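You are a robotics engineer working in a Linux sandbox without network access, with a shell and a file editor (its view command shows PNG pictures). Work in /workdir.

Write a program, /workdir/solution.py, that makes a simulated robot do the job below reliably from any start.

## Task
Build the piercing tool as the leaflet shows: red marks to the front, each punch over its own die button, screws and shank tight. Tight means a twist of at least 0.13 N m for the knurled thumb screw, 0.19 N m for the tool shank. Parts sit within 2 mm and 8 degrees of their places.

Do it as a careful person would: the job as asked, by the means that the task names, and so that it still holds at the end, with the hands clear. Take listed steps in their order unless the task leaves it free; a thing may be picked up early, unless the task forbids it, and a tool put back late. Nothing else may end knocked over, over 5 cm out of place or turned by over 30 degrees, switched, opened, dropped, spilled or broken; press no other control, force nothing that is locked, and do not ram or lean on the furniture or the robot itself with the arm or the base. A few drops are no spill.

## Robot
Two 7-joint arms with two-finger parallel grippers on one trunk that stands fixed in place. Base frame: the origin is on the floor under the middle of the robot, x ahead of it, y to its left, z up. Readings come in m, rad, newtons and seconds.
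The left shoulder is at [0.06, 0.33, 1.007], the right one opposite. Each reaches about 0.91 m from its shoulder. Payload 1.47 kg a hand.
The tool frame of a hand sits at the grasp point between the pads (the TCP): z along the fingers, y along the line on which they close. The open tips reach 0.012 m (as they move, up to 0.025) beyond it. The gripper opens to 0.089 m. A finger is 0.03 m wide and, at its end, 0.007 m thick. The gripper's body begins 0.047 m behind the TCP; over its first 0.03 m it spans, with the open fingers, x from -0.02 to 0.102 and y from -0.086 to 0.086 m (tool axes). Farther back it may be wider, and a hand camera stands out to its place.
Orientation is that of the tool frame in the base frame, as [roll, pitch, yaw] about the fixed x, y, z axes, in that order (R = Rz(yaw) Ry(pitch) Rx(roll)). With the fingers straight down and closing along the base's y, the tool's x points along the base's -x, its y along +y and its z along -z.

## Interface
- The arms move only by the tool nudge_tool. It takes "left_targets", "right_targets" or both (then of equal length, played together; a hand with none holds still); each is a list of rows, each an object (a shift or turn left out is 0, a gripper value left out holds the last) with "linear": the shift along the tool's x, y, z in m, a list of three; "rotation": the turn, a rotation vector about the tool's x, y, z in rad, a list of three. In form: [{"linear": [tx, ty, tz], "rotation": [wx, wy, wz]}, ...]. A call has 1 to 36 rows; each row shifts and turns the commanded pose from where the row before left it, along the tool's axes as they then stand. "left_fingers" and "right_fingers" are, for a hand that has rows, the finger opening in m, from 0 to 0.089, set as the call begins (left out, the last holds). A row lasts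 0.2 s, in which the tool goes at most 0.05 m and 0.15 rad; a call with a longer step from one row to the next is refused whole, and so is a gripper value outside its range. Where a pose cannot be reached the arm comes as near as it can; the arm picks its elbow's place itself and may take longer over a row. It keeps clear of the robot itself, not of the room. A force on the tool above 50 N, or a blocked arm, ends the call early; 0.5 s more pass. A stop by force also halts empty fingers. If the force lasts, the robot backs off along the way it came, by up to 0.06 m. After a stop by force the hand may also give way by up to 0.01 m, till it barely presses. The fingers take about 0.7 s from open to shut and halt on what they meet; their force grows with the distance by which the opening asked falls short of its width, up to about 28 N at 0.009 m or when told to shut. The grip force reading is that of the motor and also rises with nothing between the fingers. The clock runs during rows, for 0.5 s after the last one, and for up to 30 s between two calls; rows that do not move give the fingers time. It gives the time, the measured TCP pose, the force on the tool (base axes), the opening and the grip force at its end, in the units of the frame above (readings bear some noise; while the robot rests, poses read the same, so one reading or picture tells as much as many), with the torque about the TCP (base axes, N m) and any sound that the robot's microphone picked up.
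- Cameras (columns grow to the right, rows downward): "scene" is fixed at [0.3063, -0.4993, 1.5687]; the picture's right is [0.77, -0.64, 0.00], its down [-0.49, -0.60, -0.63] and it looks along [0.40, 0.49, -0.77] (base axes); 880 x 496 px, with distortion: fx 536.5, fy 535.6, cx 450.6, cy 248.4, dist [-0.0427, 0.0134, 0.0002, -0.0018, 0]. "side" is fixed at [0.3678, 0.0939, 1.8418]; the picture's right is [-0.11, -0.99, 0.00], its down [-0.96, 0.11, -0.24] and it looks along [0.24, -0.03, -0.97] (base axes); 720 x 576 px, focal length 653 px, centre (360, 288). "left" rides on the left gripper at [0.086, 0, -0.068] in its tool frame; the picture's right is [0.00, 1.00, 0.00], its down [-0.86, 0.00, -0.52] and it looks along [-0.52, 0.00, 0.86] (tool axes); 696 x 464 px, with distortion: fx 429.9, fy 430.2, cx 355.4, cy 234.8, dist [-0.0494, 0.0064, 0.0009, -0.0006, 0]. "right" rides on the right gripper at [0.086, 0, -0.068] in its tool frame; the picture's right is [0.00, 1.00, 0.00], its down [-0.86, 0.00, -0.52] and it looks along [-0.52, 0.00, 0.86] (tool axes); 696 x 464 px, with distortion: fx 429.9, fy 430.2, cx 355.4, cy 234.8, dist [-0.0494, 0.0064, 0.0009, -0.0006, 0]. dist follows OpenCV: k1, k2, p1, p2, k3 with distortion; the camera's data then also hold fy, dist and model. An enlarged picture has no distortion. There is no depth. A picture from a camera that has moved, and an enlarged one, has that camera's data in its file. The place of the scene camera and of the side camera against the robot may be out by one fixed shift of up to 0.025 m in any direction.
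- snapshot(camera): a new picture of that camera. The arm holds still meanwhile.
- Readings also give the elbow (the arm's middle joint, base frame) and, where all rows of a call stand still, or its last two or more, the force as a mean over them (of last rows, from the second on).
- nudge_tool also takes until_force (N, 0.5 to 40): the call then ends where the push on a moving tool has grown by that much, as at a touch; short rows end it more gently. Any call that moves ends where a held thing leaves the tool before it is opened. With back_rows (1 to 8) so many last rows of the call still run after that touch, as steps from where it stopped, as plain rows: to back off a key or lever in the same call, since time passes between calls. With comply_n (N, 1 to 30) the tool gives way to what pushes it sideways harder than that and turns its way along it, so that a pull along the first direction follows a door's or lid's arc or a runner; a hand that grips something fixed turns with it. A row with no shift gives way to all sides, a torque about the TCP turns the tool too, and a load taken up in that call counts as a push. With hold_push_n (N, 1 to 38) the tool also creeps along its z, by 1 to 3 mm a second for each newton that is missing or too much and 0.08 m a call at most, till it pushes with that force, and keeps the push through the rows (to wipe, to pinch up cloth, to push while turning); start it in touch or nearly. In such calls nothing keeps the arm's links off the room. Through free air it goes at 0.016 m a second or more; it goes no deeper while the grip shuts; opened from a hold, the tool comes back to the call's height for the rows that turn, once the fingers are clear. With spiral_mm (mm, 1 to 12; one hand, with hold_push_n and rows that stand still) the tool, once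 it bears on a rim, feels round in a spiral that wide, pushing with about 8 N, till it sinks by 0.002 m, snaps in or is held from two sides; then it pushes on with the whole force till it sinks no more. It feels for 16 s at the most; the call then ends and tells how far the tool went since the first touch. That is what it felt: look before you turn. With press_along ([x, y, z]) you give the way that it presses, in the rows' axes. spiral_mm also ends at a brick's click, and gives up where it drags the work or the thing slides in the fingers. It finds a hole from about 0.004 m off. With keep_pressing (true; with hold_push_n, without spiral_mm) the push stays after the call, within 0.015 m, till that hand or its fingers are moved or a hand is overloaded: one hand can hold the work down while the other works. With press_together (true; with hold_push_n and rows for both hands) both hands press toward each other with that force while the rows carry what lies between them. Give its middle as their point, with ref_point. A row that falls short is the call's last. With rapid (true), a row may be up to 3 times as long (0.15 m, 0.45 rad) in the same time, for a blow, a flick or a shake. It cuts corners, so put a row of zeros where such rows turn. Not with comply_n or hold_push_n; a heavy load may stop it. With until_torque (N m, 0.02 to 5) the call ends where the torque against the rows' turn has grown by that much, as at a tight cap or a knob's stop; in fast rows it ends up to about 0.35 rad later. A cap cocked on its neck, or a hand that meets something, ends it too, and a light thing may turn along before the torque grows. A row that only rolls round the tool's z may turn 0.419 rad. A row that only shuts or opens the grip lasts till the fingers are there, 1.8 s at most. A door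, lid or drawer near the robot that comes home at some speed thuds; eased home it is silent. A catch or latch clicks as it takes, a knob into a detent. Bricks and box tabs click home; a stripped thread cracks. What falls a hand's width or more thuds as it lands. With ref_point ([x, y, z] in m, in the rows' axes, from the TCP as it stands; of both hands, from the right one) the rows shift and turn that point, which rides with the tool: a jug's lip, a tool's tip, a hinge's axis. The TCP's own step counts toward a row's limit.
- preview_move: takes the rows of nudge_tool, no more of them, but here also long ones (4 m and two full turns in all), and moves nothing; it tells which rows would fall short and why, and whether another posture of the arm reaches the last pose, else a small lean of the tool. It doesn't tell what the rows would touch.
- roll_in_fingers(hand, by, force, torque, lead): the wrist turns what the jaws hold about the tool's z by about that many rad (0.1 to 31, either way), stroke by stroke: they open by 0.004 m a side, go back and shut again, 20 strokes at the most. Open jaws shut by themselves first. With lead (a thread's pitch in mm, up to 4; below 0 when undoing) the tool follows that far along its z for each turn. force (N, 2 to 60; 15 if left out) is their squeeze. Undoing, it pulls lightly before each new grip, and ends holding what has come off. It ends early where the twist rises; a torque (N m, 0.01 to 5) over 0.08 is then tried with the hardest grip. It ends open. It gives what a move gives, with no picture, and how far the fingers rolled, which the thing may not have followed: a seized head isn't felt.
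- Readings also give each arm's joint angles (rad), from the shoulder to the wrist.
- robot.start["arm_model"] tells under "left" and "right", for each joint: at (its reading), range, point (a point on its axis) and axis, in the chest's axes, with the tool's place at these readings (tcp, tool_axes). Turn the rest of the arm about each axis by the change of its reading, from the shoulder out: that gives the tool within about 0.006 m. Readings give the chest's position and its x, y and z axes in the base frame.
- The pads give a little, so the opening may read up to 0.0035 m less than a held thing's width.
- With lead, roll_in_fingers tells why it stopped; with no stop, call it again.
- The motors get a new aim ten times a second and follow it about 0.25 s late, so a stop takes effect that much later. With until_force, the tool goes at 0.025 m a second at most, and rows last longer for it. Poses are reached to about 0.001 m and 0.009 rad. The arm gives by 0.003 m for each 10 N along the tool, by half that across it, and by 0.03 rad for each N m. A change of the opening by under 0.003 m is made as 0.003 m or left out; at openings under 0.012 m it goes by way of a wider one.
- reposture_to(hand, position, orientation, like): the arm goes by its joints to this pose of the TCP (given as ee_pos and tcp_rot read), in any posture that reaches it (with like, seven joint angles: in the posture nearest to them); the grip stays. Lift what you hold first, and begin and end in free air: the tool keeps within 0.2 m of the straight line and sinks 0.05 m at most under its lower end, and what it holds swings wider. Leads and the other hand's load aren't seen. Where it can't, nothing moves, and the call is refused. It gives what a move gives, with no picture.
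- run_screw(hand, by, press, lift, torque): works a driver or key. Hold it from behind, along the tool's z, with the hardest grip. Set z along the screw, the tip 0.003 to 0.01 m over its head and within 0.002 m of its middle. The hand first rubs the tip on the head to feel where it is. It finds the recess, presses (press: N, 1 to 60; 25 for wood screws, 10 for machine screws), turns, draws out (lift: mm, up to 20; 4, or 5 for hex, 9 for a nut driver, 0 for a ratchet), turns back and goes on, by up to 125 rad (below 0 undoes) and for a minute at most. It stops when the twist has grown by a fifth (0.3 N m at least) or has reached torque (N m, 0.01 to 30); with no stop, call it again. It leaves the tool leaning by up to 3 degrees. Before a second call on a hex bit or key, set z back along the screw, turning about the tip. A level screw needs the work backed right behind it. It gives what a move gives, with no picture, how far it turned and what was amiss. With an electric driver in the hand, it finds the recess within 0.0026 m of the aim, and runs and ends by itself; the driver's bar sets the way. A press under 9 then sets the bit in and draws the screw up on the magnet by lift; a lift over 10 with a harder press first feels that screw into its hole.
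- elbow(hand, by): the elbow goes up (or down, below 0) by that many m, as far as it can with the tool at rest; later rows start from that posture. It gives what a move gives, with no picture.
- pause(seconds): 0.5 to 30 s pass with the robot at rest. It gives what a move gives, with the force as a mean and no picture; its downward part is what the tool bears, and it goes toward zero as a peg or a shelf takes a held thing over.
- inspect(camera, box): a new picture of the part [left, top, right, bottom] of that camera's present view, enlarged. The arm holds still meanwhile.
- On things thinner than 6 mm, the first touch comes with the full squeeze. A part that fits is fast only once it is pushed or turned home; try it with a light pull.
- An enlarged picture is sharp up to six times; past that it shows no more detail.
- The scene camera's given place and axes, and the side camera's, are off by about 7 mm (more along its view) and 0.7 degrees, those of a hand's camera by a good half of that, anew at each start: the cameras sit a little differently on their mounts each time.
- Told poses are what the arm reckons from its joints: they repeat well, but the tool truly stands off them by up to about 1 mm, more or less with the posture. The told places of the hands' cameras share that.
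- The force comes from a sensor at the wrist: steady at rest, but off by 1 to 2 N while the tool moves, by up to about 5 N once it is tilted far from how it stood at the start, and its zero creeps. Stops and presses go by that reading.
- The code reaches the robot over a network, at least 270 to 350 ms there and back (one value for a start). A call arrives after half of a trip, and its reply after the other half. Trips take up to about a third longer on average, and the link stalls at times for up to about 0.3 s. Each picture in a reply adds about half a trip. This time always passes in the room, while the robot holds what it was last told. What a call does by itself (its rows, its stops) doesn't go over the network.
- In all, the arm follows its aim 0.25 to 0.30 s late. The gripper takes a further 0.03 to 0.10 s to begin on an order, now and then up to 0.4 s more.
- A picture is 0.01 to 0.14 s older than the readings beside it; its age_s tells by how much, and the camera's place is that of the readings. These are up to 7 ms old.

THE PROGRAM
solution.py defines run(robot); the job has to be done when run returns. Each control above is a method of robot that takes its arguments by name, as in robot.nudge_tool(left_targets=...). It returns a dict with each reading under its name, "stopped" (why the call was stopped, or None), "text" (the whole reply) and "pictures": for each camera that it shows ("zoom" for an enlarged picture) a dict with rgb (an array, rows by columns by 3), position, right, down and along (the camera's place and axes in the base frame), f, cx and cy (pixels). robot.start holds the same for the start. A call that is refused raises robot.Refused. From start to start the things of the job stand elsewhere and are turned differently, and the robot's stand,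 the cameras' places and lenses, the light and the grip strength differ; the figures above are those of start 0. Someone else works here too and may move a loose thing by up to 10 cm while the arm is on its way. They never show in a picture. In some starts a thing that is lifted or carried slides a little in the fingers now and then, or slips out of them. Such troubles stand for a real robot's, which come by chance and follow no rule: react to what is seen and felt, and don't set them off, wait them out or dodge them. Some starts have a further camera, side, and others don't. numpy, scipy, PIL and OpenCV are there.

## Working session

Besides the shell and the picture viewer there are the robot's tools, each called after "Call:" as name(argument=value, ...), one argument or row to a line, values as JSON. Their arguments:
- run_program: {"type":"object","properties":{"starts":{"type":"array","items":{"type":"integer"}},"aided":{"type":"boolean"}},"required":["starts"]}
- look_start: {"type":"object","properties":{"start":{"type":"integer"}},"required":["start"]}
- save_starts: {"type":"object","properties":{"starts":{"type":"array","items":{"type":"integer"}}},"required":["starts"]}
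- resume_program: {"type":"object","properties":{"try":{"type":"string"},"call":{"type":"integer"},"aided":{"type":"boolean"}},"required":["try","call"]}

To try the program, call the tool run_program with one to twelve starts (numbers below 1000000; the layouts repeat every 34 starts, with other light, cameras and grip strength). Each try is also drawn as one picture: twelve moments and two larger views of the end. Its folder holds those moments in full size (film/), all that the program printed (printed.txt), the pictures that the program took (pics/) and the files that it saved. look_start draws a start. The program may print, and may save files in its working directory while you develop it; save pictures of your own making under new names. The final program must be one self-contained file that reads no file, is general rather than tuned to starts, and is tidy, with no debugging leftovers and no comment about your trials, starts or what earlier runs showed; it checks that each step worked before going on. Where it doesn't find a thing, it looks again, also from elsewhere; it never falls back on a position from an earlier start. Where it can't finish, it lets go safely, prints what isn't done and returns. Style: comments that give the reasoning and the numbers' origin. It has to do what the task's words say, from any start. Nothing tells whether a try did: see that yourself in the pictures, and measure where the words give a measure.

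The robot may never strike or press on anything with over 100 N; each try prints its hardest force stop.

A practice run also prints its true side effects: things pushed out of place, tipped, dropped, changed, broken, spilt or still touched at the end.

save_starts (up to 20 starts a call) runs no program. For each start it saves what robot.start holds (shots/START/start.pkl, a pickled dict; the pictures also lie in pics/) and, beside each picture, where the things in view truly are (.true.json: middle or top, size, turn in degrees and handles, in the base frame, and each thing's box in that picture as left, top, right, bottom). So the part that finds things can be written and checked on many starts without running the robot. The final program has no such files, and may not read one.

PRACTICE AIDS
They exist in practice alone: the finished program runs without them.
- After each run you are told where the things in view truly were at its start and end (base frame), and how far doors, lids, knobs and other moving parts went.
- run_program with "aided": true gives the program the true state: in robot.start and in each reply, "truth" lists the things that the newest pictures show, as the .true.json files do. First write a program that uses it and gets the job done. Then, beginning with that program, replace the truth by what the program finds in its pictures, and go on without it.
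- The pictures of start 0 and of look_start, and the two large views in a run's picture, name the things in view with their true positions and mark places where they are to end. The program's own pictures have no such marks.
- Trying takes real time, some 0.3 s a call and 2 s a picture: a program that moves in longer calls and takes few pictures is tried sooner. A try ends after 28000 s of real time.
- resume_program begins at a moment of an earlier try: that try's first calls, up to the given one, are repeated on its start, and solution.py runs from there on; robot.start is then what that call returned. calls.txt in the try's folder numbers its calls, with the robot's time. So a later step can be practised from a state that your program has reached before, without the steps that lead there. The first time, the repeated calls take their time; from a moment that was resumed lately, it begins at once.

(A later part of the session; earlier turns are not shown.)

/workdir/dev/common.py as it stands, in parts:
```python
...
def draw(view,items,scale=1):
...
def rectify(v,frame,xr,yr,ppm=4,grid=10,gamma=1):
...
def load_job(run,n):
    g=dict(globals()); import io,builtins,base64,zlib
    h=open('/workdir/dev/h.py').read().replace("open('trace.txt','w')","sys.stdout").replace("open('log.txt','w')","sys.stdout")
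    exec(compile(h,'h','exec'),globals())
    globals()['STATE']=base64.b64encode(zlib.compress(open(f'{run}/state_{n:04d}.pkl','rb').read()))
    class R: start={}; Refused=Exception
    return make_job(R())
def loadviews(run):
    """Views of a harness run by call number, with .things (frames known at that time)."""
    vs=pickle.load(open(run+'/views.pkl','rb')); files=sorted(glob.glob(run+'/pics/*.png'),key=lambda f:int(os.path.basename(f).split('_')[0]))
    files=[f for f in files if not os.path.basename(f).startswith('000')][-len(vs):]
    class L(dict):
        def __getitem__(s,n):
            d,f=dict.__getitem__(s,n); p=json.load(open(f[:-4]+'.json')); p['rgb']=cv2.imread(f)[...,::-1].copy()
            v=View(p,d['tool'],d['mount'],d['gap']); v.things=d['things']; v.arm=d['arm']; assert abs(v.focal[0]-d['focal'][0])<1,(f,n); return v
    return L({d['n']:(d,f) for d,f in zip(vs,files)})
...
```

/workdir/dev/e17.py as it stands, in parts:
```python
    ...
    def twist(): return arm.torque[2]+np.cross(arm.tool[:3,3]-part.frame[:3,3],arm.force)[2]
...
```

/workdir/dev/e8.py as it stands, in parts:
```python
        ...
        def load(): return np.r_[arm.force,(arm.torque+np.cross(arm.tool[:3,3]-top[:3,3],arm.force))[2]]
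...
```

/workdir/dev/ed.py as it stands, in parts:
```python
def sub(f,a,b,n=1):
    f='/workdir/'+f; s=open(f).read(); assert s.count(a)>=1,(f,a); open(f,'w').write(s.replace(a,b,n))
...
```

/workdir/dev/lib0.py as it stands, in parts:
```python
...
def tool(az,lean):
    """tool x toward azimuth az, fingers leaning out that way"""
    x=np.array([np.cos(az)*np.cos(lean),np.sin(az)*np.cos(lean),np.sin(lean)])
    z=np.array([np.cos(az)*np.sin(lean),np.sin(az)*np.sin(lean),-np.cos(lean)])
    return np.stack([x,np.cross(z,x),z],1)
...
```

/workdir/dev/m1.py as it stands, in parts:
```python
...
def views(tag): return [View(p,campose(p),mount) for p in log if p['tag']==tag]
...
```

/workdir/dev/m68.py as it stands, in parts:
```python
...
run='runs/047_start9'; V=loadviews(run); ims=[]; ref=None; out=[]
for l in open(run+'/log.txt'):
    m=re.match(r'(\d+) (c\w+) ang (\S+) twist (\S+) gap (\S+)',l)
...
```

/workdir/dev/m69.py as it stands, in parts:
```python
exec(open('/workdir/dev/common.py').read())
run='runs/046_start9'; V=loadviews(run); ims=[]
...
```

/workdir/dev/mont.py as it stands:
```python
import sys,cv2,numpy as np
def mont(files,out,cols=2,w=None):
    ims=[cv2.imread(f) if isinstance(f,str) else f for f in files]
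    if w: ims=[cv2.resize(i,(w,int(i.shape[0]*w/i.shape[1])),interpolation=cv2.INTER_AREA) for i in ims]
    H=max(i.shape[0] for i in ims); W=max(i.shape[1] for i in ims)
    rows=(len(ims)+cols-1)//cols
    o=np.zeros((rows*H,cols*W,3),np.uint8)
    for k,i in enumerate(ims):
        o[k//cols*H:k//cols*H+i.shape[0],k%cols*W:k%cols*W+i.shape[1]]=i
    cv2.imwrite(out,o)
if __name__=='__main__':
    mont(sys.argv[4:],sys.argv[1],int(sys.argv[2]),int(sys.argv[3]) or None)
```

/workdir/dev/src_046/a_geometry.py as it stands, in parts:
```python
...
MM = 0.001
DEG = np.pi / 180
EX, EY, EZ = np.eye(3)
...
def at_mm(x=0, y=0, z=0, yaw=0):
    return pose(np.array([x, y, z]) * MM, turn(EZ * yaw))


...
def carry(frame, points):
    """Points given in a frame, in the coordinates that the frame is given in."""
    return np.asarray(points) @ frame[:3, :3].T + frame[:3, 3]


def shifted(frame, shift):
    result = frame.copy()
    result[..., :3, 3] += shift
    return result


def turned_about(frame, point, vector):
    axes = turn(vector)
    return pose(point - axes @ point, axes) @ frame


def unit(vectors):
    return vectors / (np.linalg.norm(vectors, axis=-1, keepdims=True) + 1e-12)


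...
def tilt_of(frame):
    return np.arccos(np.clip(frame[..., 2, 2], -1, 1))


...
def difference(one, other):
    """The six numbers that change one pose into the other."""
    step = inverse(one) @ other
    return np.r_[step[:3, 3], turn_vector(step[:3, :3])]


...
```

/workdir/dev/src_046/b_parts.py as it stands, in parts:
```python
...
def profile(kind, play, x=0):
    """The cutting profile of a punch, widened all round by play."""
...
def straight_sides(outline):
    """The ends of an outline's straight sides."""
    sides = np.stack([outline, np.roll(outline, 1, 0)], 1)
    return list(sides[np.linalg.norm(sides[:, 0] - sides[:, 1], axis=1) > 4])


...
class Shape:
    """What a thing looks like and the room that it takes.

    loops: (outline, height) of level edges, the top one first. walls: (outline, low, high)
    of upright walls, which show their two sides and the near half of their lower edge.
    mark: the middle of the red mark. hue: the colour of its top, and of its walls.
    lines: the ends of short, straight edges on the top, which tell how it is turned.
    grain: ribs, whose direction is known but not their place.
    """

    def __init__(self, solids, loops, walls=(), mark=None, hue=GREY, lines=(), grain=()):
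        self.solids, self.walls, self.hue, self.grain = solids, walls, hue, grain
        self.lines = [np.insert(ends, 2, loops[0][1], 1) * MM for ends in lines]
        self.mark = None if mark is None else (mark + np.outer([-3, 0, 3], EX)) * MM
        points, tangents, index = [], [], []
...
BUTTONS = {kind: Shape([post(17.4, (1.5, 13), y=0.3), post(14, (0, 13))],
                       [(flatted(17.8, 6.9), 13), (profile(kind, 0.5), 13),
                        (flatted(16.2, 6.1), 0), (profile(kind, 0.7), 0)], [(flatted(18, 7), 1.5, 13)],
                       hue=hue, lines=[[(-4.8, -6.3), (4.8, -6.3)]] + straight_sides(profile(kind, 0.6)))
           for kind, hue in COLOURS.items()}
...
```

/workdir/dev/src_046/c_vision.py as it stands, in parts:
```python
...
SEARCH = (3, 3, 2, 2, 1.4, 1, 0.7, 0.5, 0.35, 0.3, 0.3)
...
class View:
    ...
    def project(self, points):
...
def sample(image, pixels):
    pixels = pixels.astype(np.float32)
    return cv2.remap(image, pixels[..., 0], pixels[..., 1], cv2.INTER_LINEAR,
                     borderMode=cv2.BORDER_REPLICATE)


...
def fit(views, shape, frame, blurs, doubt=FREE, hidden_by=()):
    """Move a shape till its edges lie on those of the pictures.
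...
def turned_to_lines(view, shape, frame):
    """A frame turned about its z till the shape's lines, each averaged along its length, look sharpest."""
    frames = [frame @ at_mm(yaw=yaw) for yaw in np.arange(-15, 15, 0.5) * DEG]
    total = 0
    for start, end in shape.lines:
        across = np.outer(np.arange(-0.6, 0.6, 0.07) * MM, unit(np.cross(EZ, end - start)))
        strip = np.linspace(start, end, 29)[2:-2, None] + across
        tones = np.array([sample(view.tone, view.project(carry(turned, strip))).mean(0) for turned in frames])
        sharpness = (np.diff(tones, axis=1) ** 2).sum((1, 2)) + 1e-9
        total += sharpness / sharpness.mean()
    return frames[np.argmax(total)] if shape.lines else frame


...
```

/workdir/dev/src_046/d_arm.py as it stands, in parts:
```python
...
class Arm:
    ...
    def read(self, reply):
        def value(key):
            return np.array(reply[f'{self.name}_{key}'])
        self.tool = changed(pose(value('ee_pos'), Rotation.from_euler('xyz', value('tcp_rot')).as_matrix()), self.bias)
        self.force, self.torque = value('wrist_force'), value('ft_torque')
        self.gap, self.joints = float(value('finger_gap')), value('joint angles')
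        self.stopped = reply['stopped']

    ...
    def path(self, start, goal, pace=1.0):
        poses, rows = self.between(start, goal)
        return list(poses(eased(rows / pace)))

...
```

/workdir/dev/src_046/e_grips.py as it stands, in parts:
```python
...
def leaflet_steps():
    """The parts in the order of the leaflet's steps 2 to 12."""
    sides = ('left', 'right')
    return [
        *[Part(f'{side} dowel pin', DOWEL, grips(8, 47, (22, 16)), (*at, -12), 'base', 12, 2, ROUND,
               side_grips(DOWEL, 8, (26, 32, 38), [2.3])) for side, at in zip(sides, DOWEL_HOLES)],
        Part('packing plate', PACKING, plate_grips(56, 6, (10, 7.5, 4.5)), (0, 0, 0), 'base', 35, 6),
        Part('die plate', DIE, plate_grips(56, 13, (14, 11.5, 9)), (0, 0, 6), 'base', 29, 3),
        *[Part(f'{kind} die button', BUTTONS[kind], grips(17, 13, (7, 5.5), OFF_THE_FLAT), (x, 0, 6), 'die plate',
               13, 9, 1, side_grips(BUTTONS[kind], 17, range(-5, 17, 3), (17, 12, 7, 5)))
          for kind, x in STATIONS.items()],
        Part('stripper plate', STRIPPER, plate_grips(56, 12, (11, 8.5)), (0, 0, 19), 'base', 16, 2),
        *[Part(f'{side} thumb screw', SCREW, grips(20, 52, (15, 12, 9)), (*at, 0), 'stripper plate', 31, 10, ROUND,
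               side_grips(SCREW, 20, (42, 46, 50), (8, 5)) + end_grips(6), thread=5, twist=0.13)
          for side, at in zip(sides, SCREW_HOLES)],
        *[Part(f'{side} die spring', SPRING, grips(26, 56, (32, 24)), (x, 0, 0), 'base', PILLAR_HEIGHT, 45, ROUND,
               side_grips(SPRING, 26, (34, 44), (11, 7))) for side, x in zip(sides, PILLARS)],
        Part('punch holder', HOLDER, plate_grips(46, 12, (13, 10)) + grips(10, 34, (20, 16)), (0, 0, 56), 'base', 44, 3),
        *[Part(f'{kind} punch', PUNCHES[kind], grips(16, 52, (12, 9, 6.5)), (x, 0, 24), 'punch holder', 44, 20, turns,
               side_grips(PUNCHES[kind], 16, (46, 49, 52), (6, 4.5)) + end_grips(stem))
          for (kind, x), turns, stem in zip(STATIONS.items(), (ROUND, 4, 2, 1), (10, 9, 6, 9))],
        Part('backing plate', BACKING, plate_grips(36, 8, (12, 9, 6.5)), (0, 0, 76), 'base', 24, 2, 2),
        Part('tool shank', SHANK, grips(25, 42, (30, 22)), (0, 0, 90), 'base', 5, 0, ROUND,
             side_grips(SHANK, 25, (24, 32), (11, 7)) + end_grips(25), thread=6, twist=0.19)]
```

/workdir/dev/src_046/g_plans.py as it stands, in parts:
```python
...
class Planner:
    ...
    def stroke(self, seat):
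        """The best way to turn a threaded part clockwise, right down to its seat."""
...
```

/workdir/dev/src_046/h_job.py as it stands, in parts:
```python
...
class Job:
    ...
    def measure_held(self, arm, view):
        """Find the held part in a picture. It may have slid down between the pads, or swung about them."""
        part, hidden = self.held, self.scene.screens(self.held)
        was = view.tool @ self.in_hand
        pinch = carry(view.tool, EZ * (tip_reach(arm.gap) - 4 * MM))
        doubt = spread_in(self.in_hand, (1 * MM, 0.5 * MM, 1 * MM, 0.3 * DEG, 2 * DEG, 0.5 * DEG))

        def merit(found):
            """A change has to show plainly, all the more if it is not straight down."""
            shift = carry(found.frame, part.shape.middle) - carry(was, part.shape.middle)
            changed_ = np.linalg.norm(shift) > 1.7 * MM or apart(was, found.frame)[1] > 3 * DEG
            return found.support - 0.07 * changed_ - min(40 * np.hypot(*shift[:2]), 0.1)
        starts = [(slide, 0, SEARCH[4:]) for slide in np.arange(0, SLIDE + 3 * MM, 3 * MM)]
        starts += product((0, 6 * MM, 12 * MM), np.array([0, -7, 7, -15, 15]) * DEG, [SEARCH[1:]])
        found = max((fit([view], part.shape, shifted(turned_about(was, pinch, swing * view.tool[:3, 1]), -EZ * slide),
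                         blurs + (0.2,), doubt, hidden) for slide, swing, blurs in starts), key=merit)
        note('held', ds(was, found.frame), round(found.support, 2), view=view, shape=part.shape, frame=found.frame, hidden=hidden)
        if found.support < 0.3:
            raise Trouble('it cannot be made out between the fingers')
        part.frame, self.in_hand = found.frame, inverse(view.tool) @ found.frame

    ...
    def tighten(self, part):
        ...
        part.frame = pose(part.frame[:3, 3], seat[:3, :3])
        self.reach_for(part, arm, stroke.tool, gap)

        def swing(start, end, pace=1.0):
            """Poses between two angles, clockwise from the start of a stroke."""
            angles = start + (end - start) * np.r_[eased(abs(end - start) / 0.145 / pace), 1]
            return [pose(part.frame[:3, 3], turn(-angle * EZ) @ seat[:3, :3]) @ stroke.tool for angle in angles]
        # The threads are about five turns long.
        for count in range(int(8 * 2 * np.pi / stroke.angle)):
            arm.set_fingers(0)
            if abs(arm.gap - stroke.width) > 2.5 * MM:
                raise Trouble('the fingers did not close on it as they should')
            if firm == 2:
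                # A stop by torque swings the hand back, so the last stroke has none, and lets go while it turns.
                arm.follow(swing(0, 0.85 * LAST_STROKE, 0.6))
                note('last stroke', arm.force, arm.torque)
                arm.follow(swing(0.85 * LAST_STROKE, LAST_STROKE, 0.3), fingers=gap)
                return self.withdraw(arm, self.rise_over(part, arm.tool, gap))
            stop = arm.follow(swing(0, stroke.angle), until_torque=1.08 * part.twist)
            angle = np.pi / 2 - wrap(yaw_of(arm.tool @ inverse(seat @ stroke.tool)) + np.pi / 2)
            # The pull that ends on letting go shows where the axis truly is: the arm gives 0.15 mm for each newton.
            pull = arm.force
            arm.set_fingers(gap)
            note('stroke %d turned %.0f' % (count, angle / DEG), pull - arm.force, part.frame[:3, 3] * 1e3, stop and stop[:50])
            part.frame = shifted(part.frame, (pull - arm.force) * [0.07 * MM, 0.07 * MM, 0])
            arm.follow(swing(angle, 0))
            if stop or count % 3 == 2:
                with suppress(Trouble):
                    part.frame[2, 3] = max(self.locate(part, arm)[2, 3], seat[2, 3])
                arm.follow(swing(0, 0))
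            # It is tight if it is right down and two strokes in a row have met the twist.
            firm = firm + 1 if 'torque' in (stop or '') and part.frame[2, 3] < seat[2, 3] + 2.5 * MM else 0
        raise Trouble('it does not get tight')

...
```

View /workdir/v/m.png

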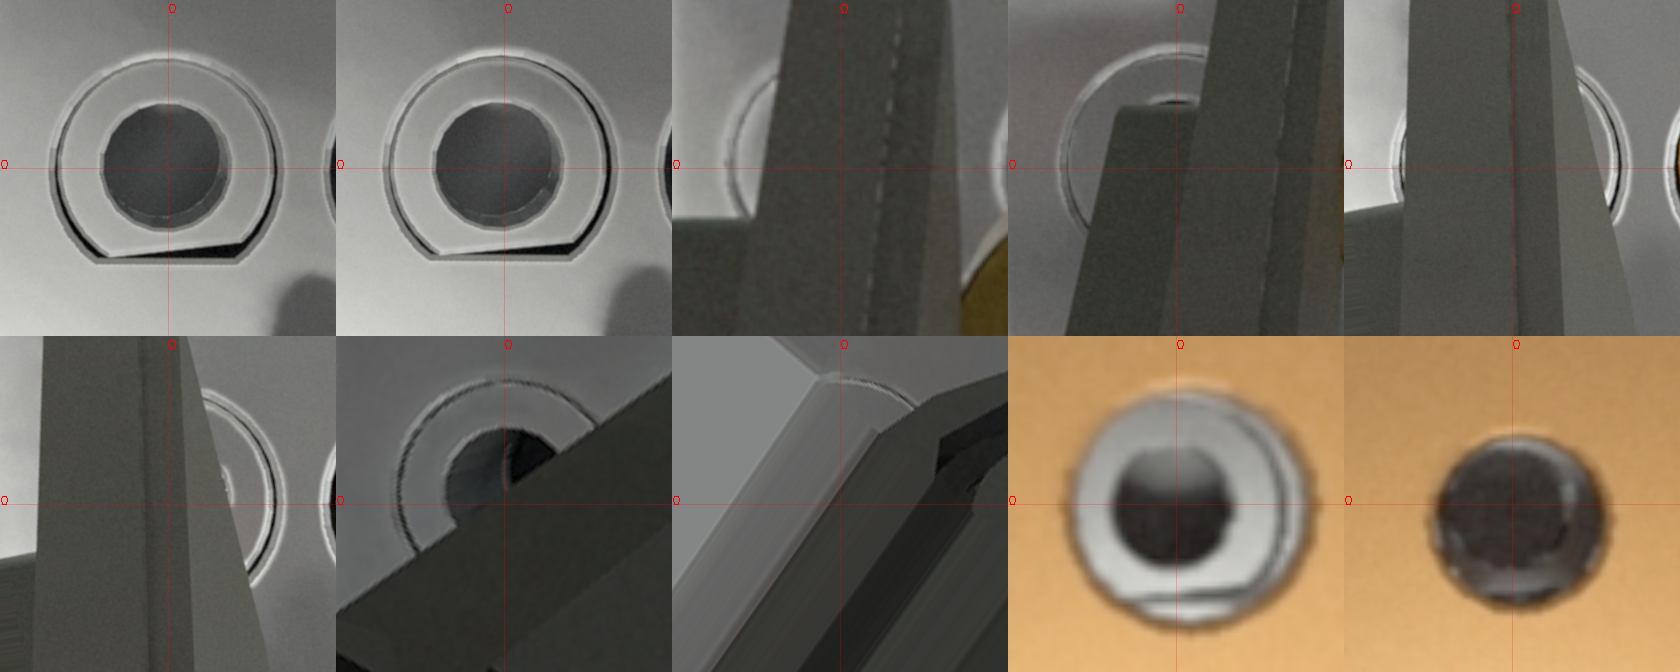

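```bash
cd /workdir && export OMP_NUM_THREADS=1 && cat > dev/m70.py <<'E'
exec(open('/workdir/dev/common.py').read())
import re
cases=[]
for run in sorted(glob.glob('runs/04*')):
    if not os.path.exists(run+'/views.pkl'): continue
    V=loadviews(run); name=None
    for l in open(run+'/log.txt'):
        m=re.match(r'\d+ (\w+) die button ',l)
        if m: name=m[1]
        elif re.match(r'\d+ (stripper|left|right|\w+ punch)',l): name=None
        m=re.match(r'(\d+) placed \[[^]]*\] \[([^]]*)\]',l)
        if m and name:
            n=int(m[1]); v=V[n]; f=v.things[name+' die button']
            if f is None or tilt_of(f)>0.1: continue
            cases.append((run,n,name,float(m[2].split()[-1])))
pickle.dump(cases,open('dev/btn.pkl','wb'))
ims=[]
for run,n,name,old in cases:
    v=loadviews(run)[n]; f=v.things[name+' die button']; g=fit([v],BUTTONS[name],f,SEARCH[3:]+(0.2,),(0.7*MM,0.7*MM,2*MM,.3*DEG,.3*DEG,1e-4)).frame
    im=rectify(v,g@at_mm(z=13),(-11,11),(-11,11),10,100,0.7)[:220,:220].copy(); cv2.putText(im,'%s %d %.1f'%(run[5:8],n,old),(2,14),0,0.5,(0,255,255),1); ims.append(im)
print(len(ims)); ims+=[0*ims[0]]*(-len(ims)%8)
cv2.imwrite('v/m.png',np.vstack([np.hstack(ims[i:i+8]) for i in range(0,len(ims),8)]))
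E
python3 dev/m70.py
```

```text
28
```

View /workdir/v/m.png

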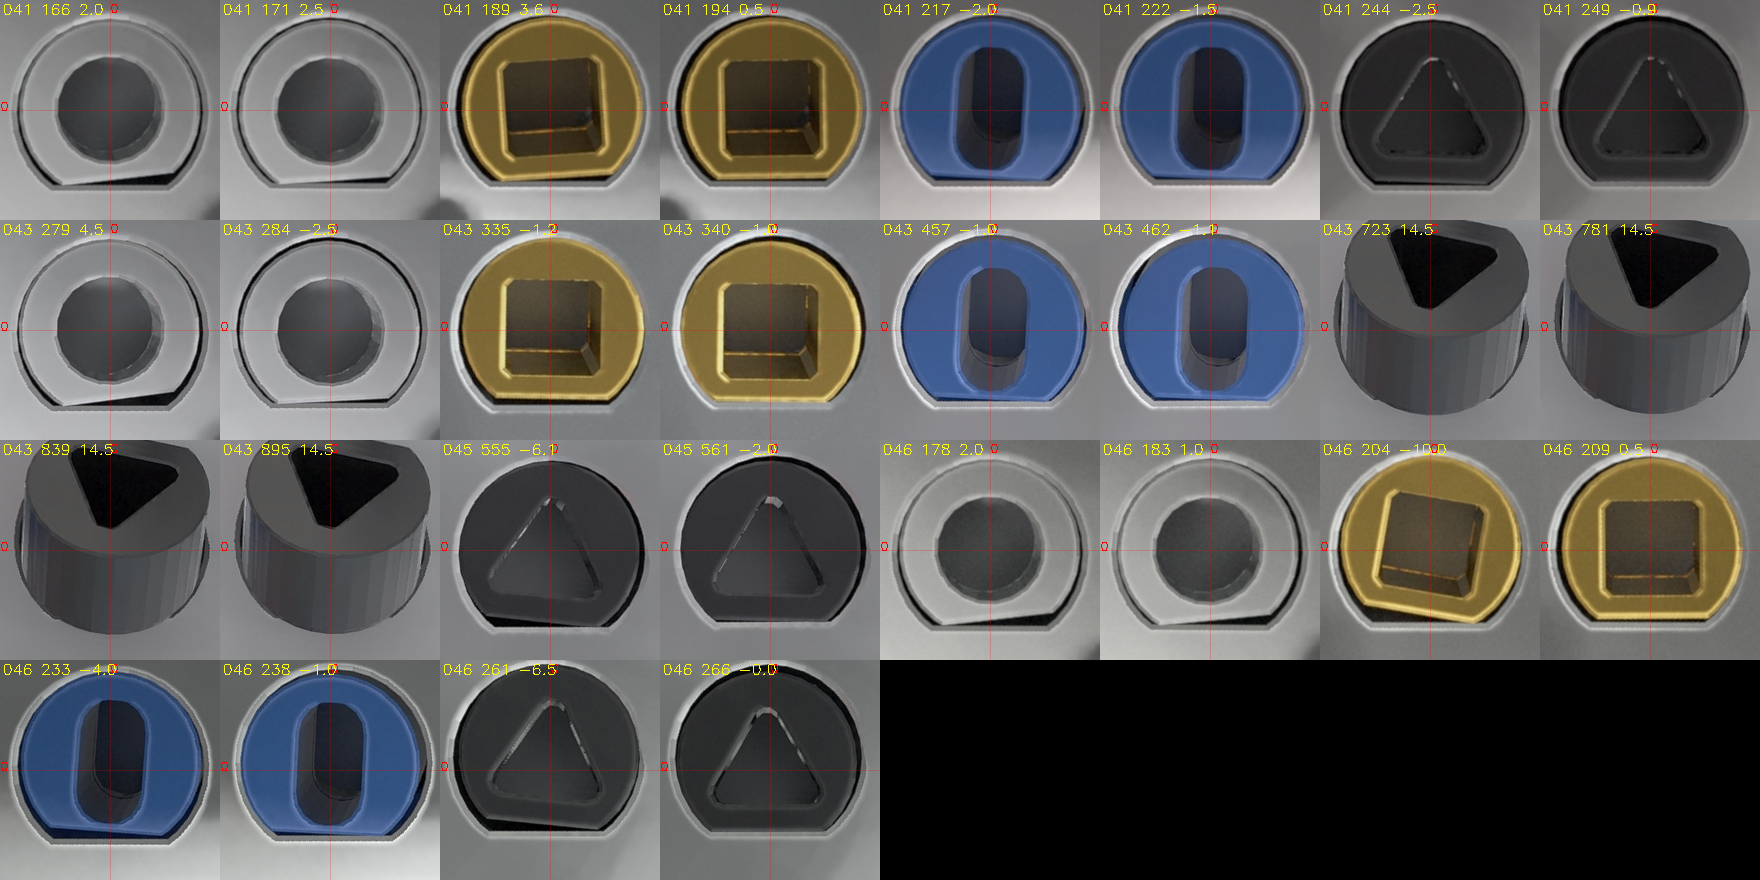

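```bash
cd /workdir && export OMP_NUM_THREADS=1 && python3 - <<'E'
exec(open('dev/ed.py').read())
f='src/b_parts.py'
sub(f,"np.roll(outline, 1, 0)], 1)","np.roll(outline, -1, 0)], 1)")
sub(f,"lines=[[(-4.8, -6.3), (4.8, -6.3)]]","lines=[[(4.8, -6.9), (-4.8, -6.9)]]")
sub(f,"lines: the ends of short, straight edges on the top, which tell how it is turned.","lines: the ends of short, straight edges that have the top on their right; they tell how it is turned.")
f='src/c_vision.py'
sub(f,'''        sharpness = (np.diff(tones, axis=1) ** 2).sum((1, 2)) + 1e-9
''','''        # It gets darker away from the top, which tells a button's own edge from that of its seat.
        sharpness = (np.minimum(np.diff(tones, axis=1), 0) ** 2).sum((1, 2)) + 1e-9
''')
E
cat > dev/m71.py <<'E'
exec(open('/workdir/dev/common.py').read())
for run,n,name,old in pickle.load(open('dev/btn.pkl','rb')):
    if old>14: continue
    v=loadviews(run)[n]; f=v.things[name+' die button']; o=[]
    for dy in (0,-0.3,0.3):
        g=fit([v],BUTTONS[name],f,SEARCH[3:]+(0.2,),(0.7*MM,0.7*MM,2*MM,.3*DEG,.3*DEG,DEG)).frame@at_mm(y=dy)
        o.append(difference(f,turned_to_lines(v,BUTTONS[name],g))[5]/DEG)
    print(run[5:8],n,name[:3],'old %.1f new %.1f (%.1f %.1f)'%(old,*o),end=' | ' )
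E
python3 dev/m71.py | tr '|' '\n' | paste - - | column -t -s$'\t'
```

```text
bash: column: command not found
```

```bash
cd /workdir && export OMP_NUM_THREADS=1 && python3 dev/m71.py | tr '|' '\n' | paste - -
```

```text
041 166 rou old 2.0 new 6.0 (6.0 6.0) 	 041 171 rou old 2.5 new 3.5 (3.5 3.5) 
 041 189 squ old 3.6 new 3.1 (3.1 3.6) 	 041 194 squ old 0.5 new 0.5 (0.5 0.5) 
 041 217 obl old -2.0 new -2.0 (-2.0 -2.0) 	 041 222 obl old -1.5 new -1.0 (-1.0 -1.0) 
 041 244 tri old -2.5 new -1.5 (-1.5 -1.5) 	 041 249 tri old -0.9 new -0.9 (-0.4 0.1) 
 043 279 rou old 4.5 new 7.0 (7.0 7.0) 	 043 284 rou old -2.5 new 2.5 (2.5 2.5) 
 043 335 squ old -1.2 new -1.7 (-1.7 -1.2) 	 043 340 squ old -1.0 new -0.4 (-0.4 -0.9) 
 043 457 obl old -1.0 new -1.6 (-1.6 -1.6) 	 043 462 obl old -1.1 new -0.6 (-0.6 -0.6) 
 045 555 tri old -6.1 new -5.1 (-5.1 -6.1) 	 045 561 tri old -2.0 new 0.0 (0.0 0.0) 
 046 178 rou old 2.0 new 6.0 (6.0 6.0) 	 046 183 rou old 1.0 new 5.0 (5.0 5.0) 
 046 204 squ old -10.0 new -10.0 (-10.0 -9.5) 	 046 209 squ old 0.5 new 0.5 (0.5 0.5) 
 046 233 obl old -4.0 new 0.5 (0.0 -4.5) 	 046 238 obl old -1.0 new -2.0 (-0.0 -1.5) 
 046 261 tri old -6.5 new -2.0 (-0.5 -1.0) 	 046 266 tri old -0.0 new -0.0 (0.5 0.5) 
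 	
```

```bash
cd /workdir && export OMP_NUM_THREADS=1 && cat > dev/m72.py <<'E'
exec(open('/workdir/dev/common.py').read())
true={166:6,171:3.5,189:3.5,194:.5,217:-2,222:-1,244:-2,249:-.5,279:7,284:2.5,335:-1.3,340:-.7,457:-1.4,462:-.8,555:-6,561:-1,178:6.5,183:5.5,204:-10,209:.5,233:-4,238:-1,261:-6.5,266:0}
yaws=np.arange(-15,15,.5)
def curve(v,g,a,b,half=0.6):
    a,b=np.r_[a,13]*MM,np.r_[b,13]*MM
    across=np.outer(np.arange(-half,half,0.07)*MM,unit(np.cross(EZ,b-a))); strip=np.linspace(a,b,29)[2:-2,None]+across
    d=np.diff(np.array([sample(v.tone,v.project(carry(g@at_mm(yaw=y*DEG),strip))).mean(0) for y in yaws]),axis=1)
    return (np.minimum(d,0)**2).sum((1,2))+1e-9,(np.maximum(d,0)**2).sum((1,2))+1e-9
res={}
for run,n,name,old in pickle.load(open('dev/btn.pkl','rb')):
    if old>14: continue
    v=loadviews(run)[n]; f=v.things[name+' die button']
    for dy in (0,-0.25,0.25):
        g=fit([v],BUTTONS[name],f,SEARCH[3:]+(0.2,),(0.7*MM,0.7*MM,2*MM,.3*DEG,.3*DEG,DEG)).frame@at_mm(y=dy); y0=difference(f,g)[5]/DEG
        P=[curve(v,g,*s) for s in straight_sides(profile(name,0.6))]; N=lambda s:s/s.mean()
        for y in (6.3,6.5,6.7,6.9):
          for half in (0.6,0.8):
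            F=curve(v,g,(4.8,-y),(-4.8,-y),half)
            for tag,tot in (('all signed',N(F[0])+sum(N(p[0]) for p in P)),('flat signed',N(F[0])+sum(N(p[0]+p[1]) for p in P)),('unsigned',N(F[0]+F[1])+sum(N(p[0]+p[1]) for p in P)),
                ('no flat',sum(N(p[0]+p[1]) for p in P) if P else N(F[0]))):
                res.setdefault((tag,y,half),[]).append((yaws[np.argmax(tot)]+y0-true[n],name=='round'))
for k,r in res.items():
    r=np.array(r); print(k,*['rms %.2f max %.1f'%(np.sqrt((e**2).mean()),abs(e).max()) for e in (r[r[:,1]>0,0],r[r[:,1]==0,0])])
E
python3 dev/m72.py | sort
```

```text
('all signed', 6.3, 0.6) rms 6.68 max 13.0 rms 2.52 max 14.0
('all signed', 6.3, 0.8) rms 3.87 max 8.0 rms 1.24 max 6.0
('all signed', 6.5, 0.6) rms 3.13 max 6.5 rms 1.44 max 6.0
('all signed', 6.5, 0.8) rms 1.14 max 3.5 rms 1.26 max 6.0
('all signed', 6.7, 0.6) rms 0.70 max 2.5 rms 1.64 max 5.5
('all signed', 6.7, 0.8) rms 0.28 max 0.5 rms 1.28 max 5.5
('all signed', 6.9, 0.6) rms 0.30 max 0.5 rms 1.51 max 5.5
('all signed', 6.9, 0.8) rms 0.28 max 0.5 rms 1.39 max 5.0
('flat signed', 6.3, 0.6) rms 6.68 max 13.0 rms 2.47 max 14.0
('flat signed', 6.3, 0.8) rms 3.87 max 8.0 rms 1.23 max 6.0
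('flat signed', 6.5, 0.6) rms 3.13 max 6.5 rms 1.88 max 9.0
('flat signed', 6.5, 0.8) rms 1.14 max 3.5 rms 1.39 max 6.0
('flat signed', 6.7, 0.6) rms 0.70 max 2.5 rms 1.55 max 5.5
('flat signed', 6.7, 0.8) rms 0.28 max 0.5 rms 1.28 max 6.0
('flat signed', 6.9, 0.6) rms 0.30 max 0.5 rms 1.41 max 5.0
('flat signed', 6.9, 0.8) rms 0.28 max 0.5 rms 1.32 max 4.5
('no flat', 6.3, 0.6) rms 6.68 max 13.0 rms 1.25 max 4.5
('no flat', 6.3, 0.8) rms 3.87 max 8.0 rms 1.25 max 4.5
('no flat', 6.5, 0.6) rms 3.13 max 6.5 rms 1.25 max 4.5
('no flat', 6.5, 0.8) rms 1.14 max 3.5 rms 1.25 max 4.5
('no flat', 6.7, 0.6) rms 0.70 max 2.5 rms 1.25 max 4.5
('no flat', 6.7, 0.8) rms 0.28 max 0.5 rms 1.25 max 4.5
('no flat', 6.9, 0.6) rms 0.30 max 0.5 rms 1.25 max 4.5
('no flat', 6.9, 0.8) rms 0.28 max 0.5 rms 1.25 max 4.5
('unsigned', 6.3, 0.6) rms 6.73 max 13.0 rms 1.18 max 5.5
('unsigned', 6.3, 0.8) rms 3.87 max 8.0 rms 1.11 max 5.5
('unsigned', 6.5, 0.6) rms 3.13 max 6.5 rms 1.31 max 5.5
('unsigned', 6.5, 0.8) rms 1.16 max 3.5 rms 1.11 max 5.5
('unsigned', 6.7, 0.6) rms 0.74 max 2.5 rms 1.12 max 5.5
('unsigned', 6.7, 0.8) rms 0.36 max 1.0 rms 1.33 max 5.0
('unsigned', 6.9, 0.6) rms 0.41 max 1.0 rms 1.09 max 3.5
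('unsigned', 6.9, 0.8) rms 0.45 max 1.0 rms 1.10 max 5.5
```

```bash
cd /workdir && export OMP_NUM_THREADS=1 && cp dev/src_046/b_parts.py dev/src_046/c_vision.py src/ && python3 - <<'E'
exec(open('dev/ed.py').read())
sub('src/b_parts.py',"lines=[[(-4.8, -6.3), (4.8, -6.3)]]","lines=[[(-4.8, -6.9), (4.8, -6.9)]]")
f='src/h_job.py'
sub(f,'''        found = max((fit([view], part.shape, shifted(turned_about(was, pinch, swing * view.tool[:3, 1]), -EZ * slide),
                         blurs + (0.2,), doubt, hidden) for slide, swing, blurs in starts), key=merit)
''','''        starts = [(shifted(turned_about(was, pinch, swing * view.tool[:3, 1]), -EZ * slide), blurs)
                  for slide, swing, blurs in starts]
        if part.is_plate:
            # Held by its stud, the punch holder may also roll between the pads.
            doubt[5, 5] += (2 * DEG) ** 2
            starts += [(was @ at_mm(yaw=yaw * DEG), SEARCH[1:]) for yaw in (-4, 4, -8, 8, -13, 13)]
        found = max((fit([view], part.shape, start, blurs + (0.2,), doubt, hidden) for start, blurs in starts), key=merit)
''')
sub(f,"            if firm == 2:\n","            if firm == 3:\n")
sub(f,'''            # It is tight if it is right down and two strokes in a row have met the twist.
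            firm = firm + 1 if 'torque' in (stop or '') and part.frame[2, 3] < seat[2, 3] + 2.5 * MM else 0
''','''            # It is tight if it is right down and three strokes have met the twist. Not every
            # stroke does then, for the pads slip over the knurl at little more than that.
            firm += 'torque' in (stop or '') and part.frame[2, 3] < seat[2, 3] + 2.5 * MM
''')
sub(f,"range(int(8 * 2 * np.pi / stroke.angle))","range(int(9 * 2 * np.pi / stroke.angle))")
E
cat > dev/m73.py <<'E'
exec(open('/workdir/dev/common.py').read())
import re
run=sys.argv[1]; V=loadviews(run); job=load_job(run,38); sc=job.scene; ns=[int(a) for a in sys.argv[2:]]
def note(*a,**k): print(n,d['held'],*a)
for n in ns:
    d=dict.__getitem__(V,n)[0]; view=V[n]
    for k,f in view.things.items(): sc.things[k].frame=f
    job.held=sc.things[d['held']]; job.in_hand=d['in_hand']; arm=job.left; arm.gap=d['gap']
    try: job.measure_held(arm,view)
    except Trouble as e: print(e)
E
python3 dev/m73.py runs/046_start9 649 657 671 679 107 111 143 146 309 312 773 777; grep -E "^(671|679|107|111|143|146|309|312|773|777) held" runs/046_start9/log.txt
```

```text
649 punch holder held [ 0.5  -1.79 -2.14] [-1.86 -0.46 -2.87] 0.73
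657 punch holder held [ 0.43 -1.82 -2.18] [-1.93 -0.39 -2.92] 0.85
671 punch holder held [ 0.13 -0.15  0.11] [-0.01  0.03 -0.28] 0.77
679 punch holder held [0.04 0.05 0.03] [ 0.12  0.04 -0.13] 0.77
107 packing plate held [-0.61  0.46 -1.16] [0.05 1.69 1.09] 0.65
111 packing plate held [-0.26  0.4  -1.46] [0.01 2.23 0.76] 0.68
143 die plate held [-0.03 -0.06  0.13] [ 0.1  -0.    0.08] 0.74
146 die plate held [ 0.02  0.05 -0.02] [ 0.06 -0.02 -0.06] 0.76
309 stripper plate held [-0.46  0.01 -0.03] [0.05 0.38 0.03] 0.75
312 stripper plate held [-0.06  0.   -0.04] [-0.03 -0.09  0.15] 0.8
773 backing plate held [0.3  0.14 0.08] [ 0.   -0.07  0.09] 0.8
777 backing plate held [-0.15  0.   -0.15] [-0.01  0.26 -0.01] 0.76
107 held [-0.32 -0.26 -0.43] [-0.11  0.33 -0.07] 0.61
111 held [-0.06  0.04 -0.49] [0.01 0.94 0.14] 0.6
143 held [-0.04 -0.07  0.14] [0.1  0.01 0.1 ] 0.74
146 held [ 0.03  0.06 -0.03] [ 0.04 -0.04 -0.01] 0.75
309 held [-0.45  0.01 -0.03] [0.05 0.37 0.03] 0.75
312 held [-0.07  0.   -0.04] [ 0.03 -0.06  0.11] 0.79
671 held [ 0.12 -0.13  0.13] [ 0.05  0.02 -0.27] 0.77
679 held [0.04 0.04 0.03] [ 0.1   0.04 -0.14] 0.77
773 held [0.3  0.12 0.06] [ 0.02 -0.04  0.07] 0.8
777 held [-0.16  0.   -0.15] [-0.01  0.25 -0.01] 0.76
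```

```bash
cd /workdir && export OMP_NUM_THREADS=1 && cat > dev/m74.py <<'E'
exec(open('/workdir/dev/common.py').read())
run='runs/046_start9'; V=loadviews(run); job=load_job(run,38); sc=job.scene; ims=[]
def note(*a,view=None,shape=None,frame=None,hidden=()): ims.append(cv2.imread(run+'/n%04d_held.jpg'%n)); ims.append(draw(view,[(shape,frame,hidden)]))
for n in (107,111):
    d=dict.__getitem__(V,n)[0]; view=V[n]
    for k,f in view.things.items(): sc.things[k].frame=f
    job.held=sc.things[d['held']]; job.in_hand=d['in_hand']; arm=job.left; arm.gap=d['gap']; job.measure_held(arm,view)
cv2.imwrite('v/m.png',np.vstack([np.hstack(ims[:2]),np.hstack(ims[2:])]))
E
python3 dev/m74.py
```

```text
(no output)
```

View /workdir/v/m.png

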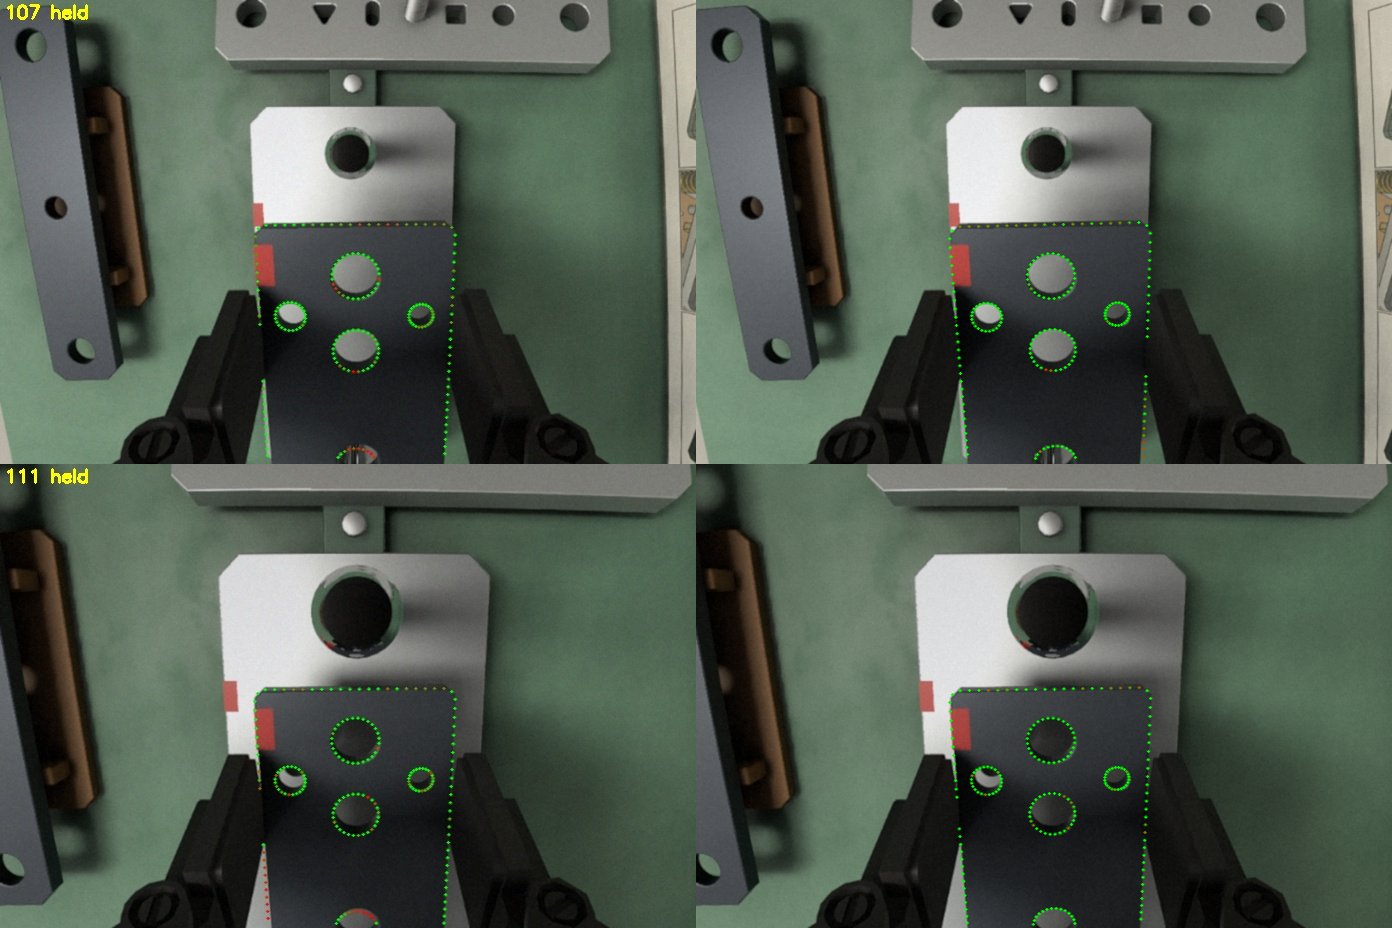

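```bash
cd /workdir && export OMP_NUM_THREADS=1 && python3 - <<'E'
exec(open('dev/ed.py').read())
sub('src/h_job.py','''        if part.is_plate:
            # Held by its stud''','''        if part.is_plate and arm.gap < 15 * MM:
            # Held by its stud''')
E
dev/build.sh dev/h.py dev/e5.py
```

```text
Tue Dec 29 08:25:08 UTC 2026
```

Call:
run_program(
  starts=[0,2],
  aided=true,
)

```text
start 0: the program ran to its end; ended at 1349 s after 678 calls; force stops 0; side effects: none; picture: runs/048_start0/film.png
truly, at the start (base frame, m): packing plate middle [0.603, 0.369, 0.761], turned -93.0 degrees; die plate middle [0.828, 0.133, 0.746], turned -85.0 degrees; stripper plate middle [0.745, 0.269, 0.755], turned 31.0 degrees; punch holder middle [0.749, 0.463, 0.767], turned 134.0 degrees; backing plate middle [0.555, 0.122, 0.762], turned -84.0 degrees; round die button middle [0.597, -0.129, 0.77], turned -102.0 degrees; round punch middle [0.655, -0.142, 0.772], turned -102.0 degrees; square die button middle [0.587, -0.178, 0.77], turned -102.0 degrees; square punch middle [0.645, -0.191, 0.772], turned -102.0 degrees; oblong die button middle [0.576, -0.227, 0.77], turned -102.0 degrees; oblong punch middle [0.634, -0.24, 0.772], turned -102.0 degrees; triangular die button middle [0.566, -0.276, 0.77], turned -102.0 degrees; triangular punch middle [0.624, -0.288, 0.772], turned -102.0 degrees; dowel pin middle [0.709, -0.153, 0.769], turned -102.0 degrees; die spring middle [0.767, -0.166, 0.792], turned -102.0 degrees; dowel pin middle [0.698, -0.202, 0.769], turned -102.0 degrees
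truly, at the end (base frame, m): packing plate middle [0.711, 0.03, 0.765], turned -90.0 degrees; die plate middle [0.617, 0.24, 0.746], turned -30.0 degrees; stripper plate middle [0.745, 0.269, 0.755], turned 31.0 degrees; punch holder middle [0.749, 0.463, 0.767], turned 134.0 degrees; backing plate middle [0.555, 0.122, 0.762], turned -84.0 degrees; round die button middle [0.597, -0.129, 0.77], turned -102.0 degrees; round punch middle [0.655, -0.142, 0.772], turned -102.0 degrees; square die button middle [0.587, -0.178, 0.77], turned -102.0 degrees; square punch middle [0.645, -0.191, 0.772], turned -102.0 degrees; oblong die button middle [0.576, -0.227, 0.77], turned -102.0 degrees; oblong punch middle [0.634, -0.24, 0.772], turned -102.0 degrees; triangular die button middle [0.566, -0.276, 0.77], turned -102.0 degrees; triangular punch middle [0.624, -0.288, 0.772], turned -102.0 degrees; dowel pin middle [0.692, 0.061, 0.773], turned -90.0 degrees; die spring middle [0.767, -0.166, 0.792], turned -102.0 degrees; dowel pin middle [0.73, -0.019, 0.773], turned -82.0 degrees
right dowel pin: it has not gone right down
die plate: it does not go in
die plate: it does not go in
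die plate: it does not go in
die plate: it does not go in
die plate: it does not go in
die plate: it does not go in
die plate: it does not go in
die plate: it does not go in
undone ['die plate', 'round die button']

start 2: the program ran to its end; ended at 1841 s after 851 calls; force stops 0; side effects: none; picture: runs/048_start2/film.png
truly, at the start (base frame, m): packing plate middle [0.606, 0.336, 0.761], turned -74.0 degrees; die plate middle [0.688, 0.36, 0.764], turned -74.0 degrees; stripper plate middle [0.771, 0.385, 0.764], turned -74.0 degrees; punch holder middle [0.861, 0.447, 0.775], turned 118.0 degrees; backing plate middle [0.568, 0.138, 0.762], turned -83.0 degrees; round die button middle [0.614, -0.127, 0.77], turned -102.0 degrees; round punch middle [0.671, -0.139, 0.772], turned -102.0 degrees; square die button middle [0.603, -0.176, 0.77], turned -102.0 degrees; square punch middle [0.661, -0.188, 0.772], turned -102.0 degrees; oblong die button middle [0.593, -0.225, 0.77], turned -102.0 degrees; oblong punch middle [0.651, -0.237, 0.772], turned -102.0 degrees; triangular die button middle [0.583, -0.274, 0.77], turned -102.0 degrees; triangular punch middle [0.641, -0.286, 0.772], turned -102.0 degrees; dowel pin middle [0.725, -0.15, 0.769], turned -102.0 degrees; die spring middle [0.784, -0.163, 0.792], turned -102.0 degrees; dowel pin middle [0.715, -0.199, 0.769], turned -102.0 degrees
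truly, at the end (base frame, m): packing plate middle [0.711, 0.03, 0.765], turned -90.0 degrees; die plate middle [0.711, 0.03, 0.774], turned -90.0 degrees; stripper plate middle [0.711, 0.03, 0.787], turned -90.0 degrees; punch holder middle [0.711, 0.03, 0.835], turned -90.0 degrees; backing plate middle [0.711, 0.03, 0.842], turned -90.0 degrees; round die button middle [0.713, 0.073, 0.774], turned -88.0 degrees; round punch middle [0.711, 0.073, 0.812], turned -147.0 degrees; square die button middle [0.713, 0.05, 0.774], turned -90.0 degrees; square punch middle [0.711, 0.05, 0.812], turned -90.0 degrees; oblong die button middle [0.712, 0.01, 0.774], turned -91.0 degrees; oblong punch middle [0.711, 0.01, 0.812], turned -91.0 degrees; triangular die button middle [0.712, -0.013, 0.774], turned -93.0 degrees; triangular punch middle [0.71, -0.013, 0.812], turned -90.0 degrees; dowel pin middle [0.692, 0.061, 0.774], turned -87.0 degrees; die spring middle [0.712, 0.108, 0.79], turned -84.0 degrees; dowel pin middle [0.73, -0.019, 0.774], turned -101.0 degrees
undone []
```

```bash
cd /workdir && for r in $(ls -d runs/* | tail -2); do echo $r; grep -E "TROUBLE|PUSH|FETCH|found|truth|no route|Traceback|across|last stroke|stroke .*stopped|END" $r/log.txt | sed -E 's/stopped in row ([0-9]+).*/row \1/' | cut -c1-150; grep -E "blocked|force on the tool|left the tool|thud|crack|slid" $r/trace.txt | sed -E 's/\[[^]]*\]//g' | cut -c1-200 | head; done
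```

```text
runs/048_start0
89 TROUBLE right dowel pin it has not gone right down
100 found 0.69 [731.2 -19.3 750.4] yaw -89.94 tilt 0.00
100   truth [([730.0, -19.0, 774.0], -90.0, 0)] mid [731.2 -19.3 773.9] [ 0. -0.  1.]
121 die plate PUSH 16.9 l az56 l20 at [-76 -15   9] w0 d0.0 spare 48 62 tw 25 19 to [831 101 740] y37
139 found 0.82 [835.4  99.8 740.5] yaw -58.89 tilt 0.16
139   truth [([834.0, 100.0, 746.0], -59.0, 0)] mid [835.4  99.8 747. ] [0. 0. 1.]
219 TROUBLE die plate it does not go in
275 TROUBLE die plate it does not go in
349 TROUBLE die plate it does not go in
414 TROUBLE die plate it does not go in
479 TROUBLE die plate it does not go in
557 TROUBLE die plate it does not go in
620 TROUBLE die plate it does not go in
670 TROUBLE die plate it does not go in
678 END
175 397.9 nudge l 14 {'until_force': 12}   F  T  gap 0.0561 stopped in row 8 (left hand): the force on the tool changed by as much as was asked; the commanded pose now lies on the row's line, as far a
178 404.9 nudge l 14 {'until_force': 12}   F  T  gap 0.0561 stopped in row 8 (left hand): the force on the tool changed by as much as was asked; the commanded pose now lies on the row's line, as far a
182 413.4 nudge l 14 {'until_force': 12}   F  T  gap 0.0561 stopped in row 8 (left hand): the force on the tool changed by as much as was asked; the commanded pose now lies on the row's line, as far a
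189 426.1 nudge l 14 {'until_force': 12}   F  T  gap 0.0561 stopped in row 8 (left hand): the force on the tool changed by as much as was asked; the commanded pose now lies on the row's line, as far a
194 435.9 nudge l 14 {'until_force': 12}   F  T  gap 0.0561 stopped in row 8 (left hand): the force on the tool changed by as much as was asked; the commanded pose now lies on the row's line, as far a
202 450.8 nudge l 14 {'until_force': 12}   F  T  gap 0.0561 stopped in row 9 (left hand): the force on the tool changed by as much as was asked; the commanded pose now lies on the row's line, as far a
210 464.9 nudge l 14 {'until_force': 12}   F  T  gap 0.0561 stopped in row 8 (left hand): the force on the tool changed by as much as was asked; the commanded pose now lies on the row's line, as far a
218 479.1 nudge l 14 {'until_force': 12}   F  T  gap 0.0561 stopped in row 8 (left hand): the force on the tool changed by as much as was asked; the commanded pose now lies on the row's line, as far a
232 505.8 nudge l 14 {'until_force': 12}   F  T  gap 0.0561 stopped in row 8 (left hand): the force on the tool changed by as much as was asked; the commanded pose now lies on the row's line, as far a
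235 513.1 nudge l 14 {'until_force': 12}   F  T  gap 0.0561 stopped in row 8 (left hand): the force on the tool changed by as much as was asked; the commanded pose now lies on the row's line, as far a
runs/048_start2
408 stroke 25 turned 56 [-0.1  1.3  0.1] [730.4   60.19 757.64] row 10
414 stroke 26 turned 2 [-0.6  0.   0.6] [730.39  60.28 757.13] row 3
420 stroke 27 turned 0 [ 1.   1.5 -0.1] [730.35  60.28 757.61] row 2
425 last stroke [-1.7  0.  -0.2] [ 0.09 -0.19  0.16]
529 stroke 15 turned 17 [-0.2  1.2  0. ] [691.78  -1.6  755.83] row 4
535 stroke 16 turned 1 [-0.2  0.  -0.1] [691.77  -1.51 755.83] row 2
541 stroke 17 turned 119 [ 1.4  0.  -0.1] [691.76  -1.51 755.83] row 18
546 last stroke [ 0.1 -1.8 -0.1] [ 0.26 -0.18  0.2 ]
831 stroke 11 turned 30 [-1.3  1.6  1.1] [711.04  29.24 846.15] row 7
837 stroke 12 turned 3 [0.  0.4 0.1] [710.95  29.35 844.88] row 3
843 stroke 13 turned 4 [ 0.8 -1.   1.5] [710.95  29.38 844.83] row 3
848 last stroke [-1.3 -1.9 -0.6] [-0.04 -0.26  0.27]
851 END
```

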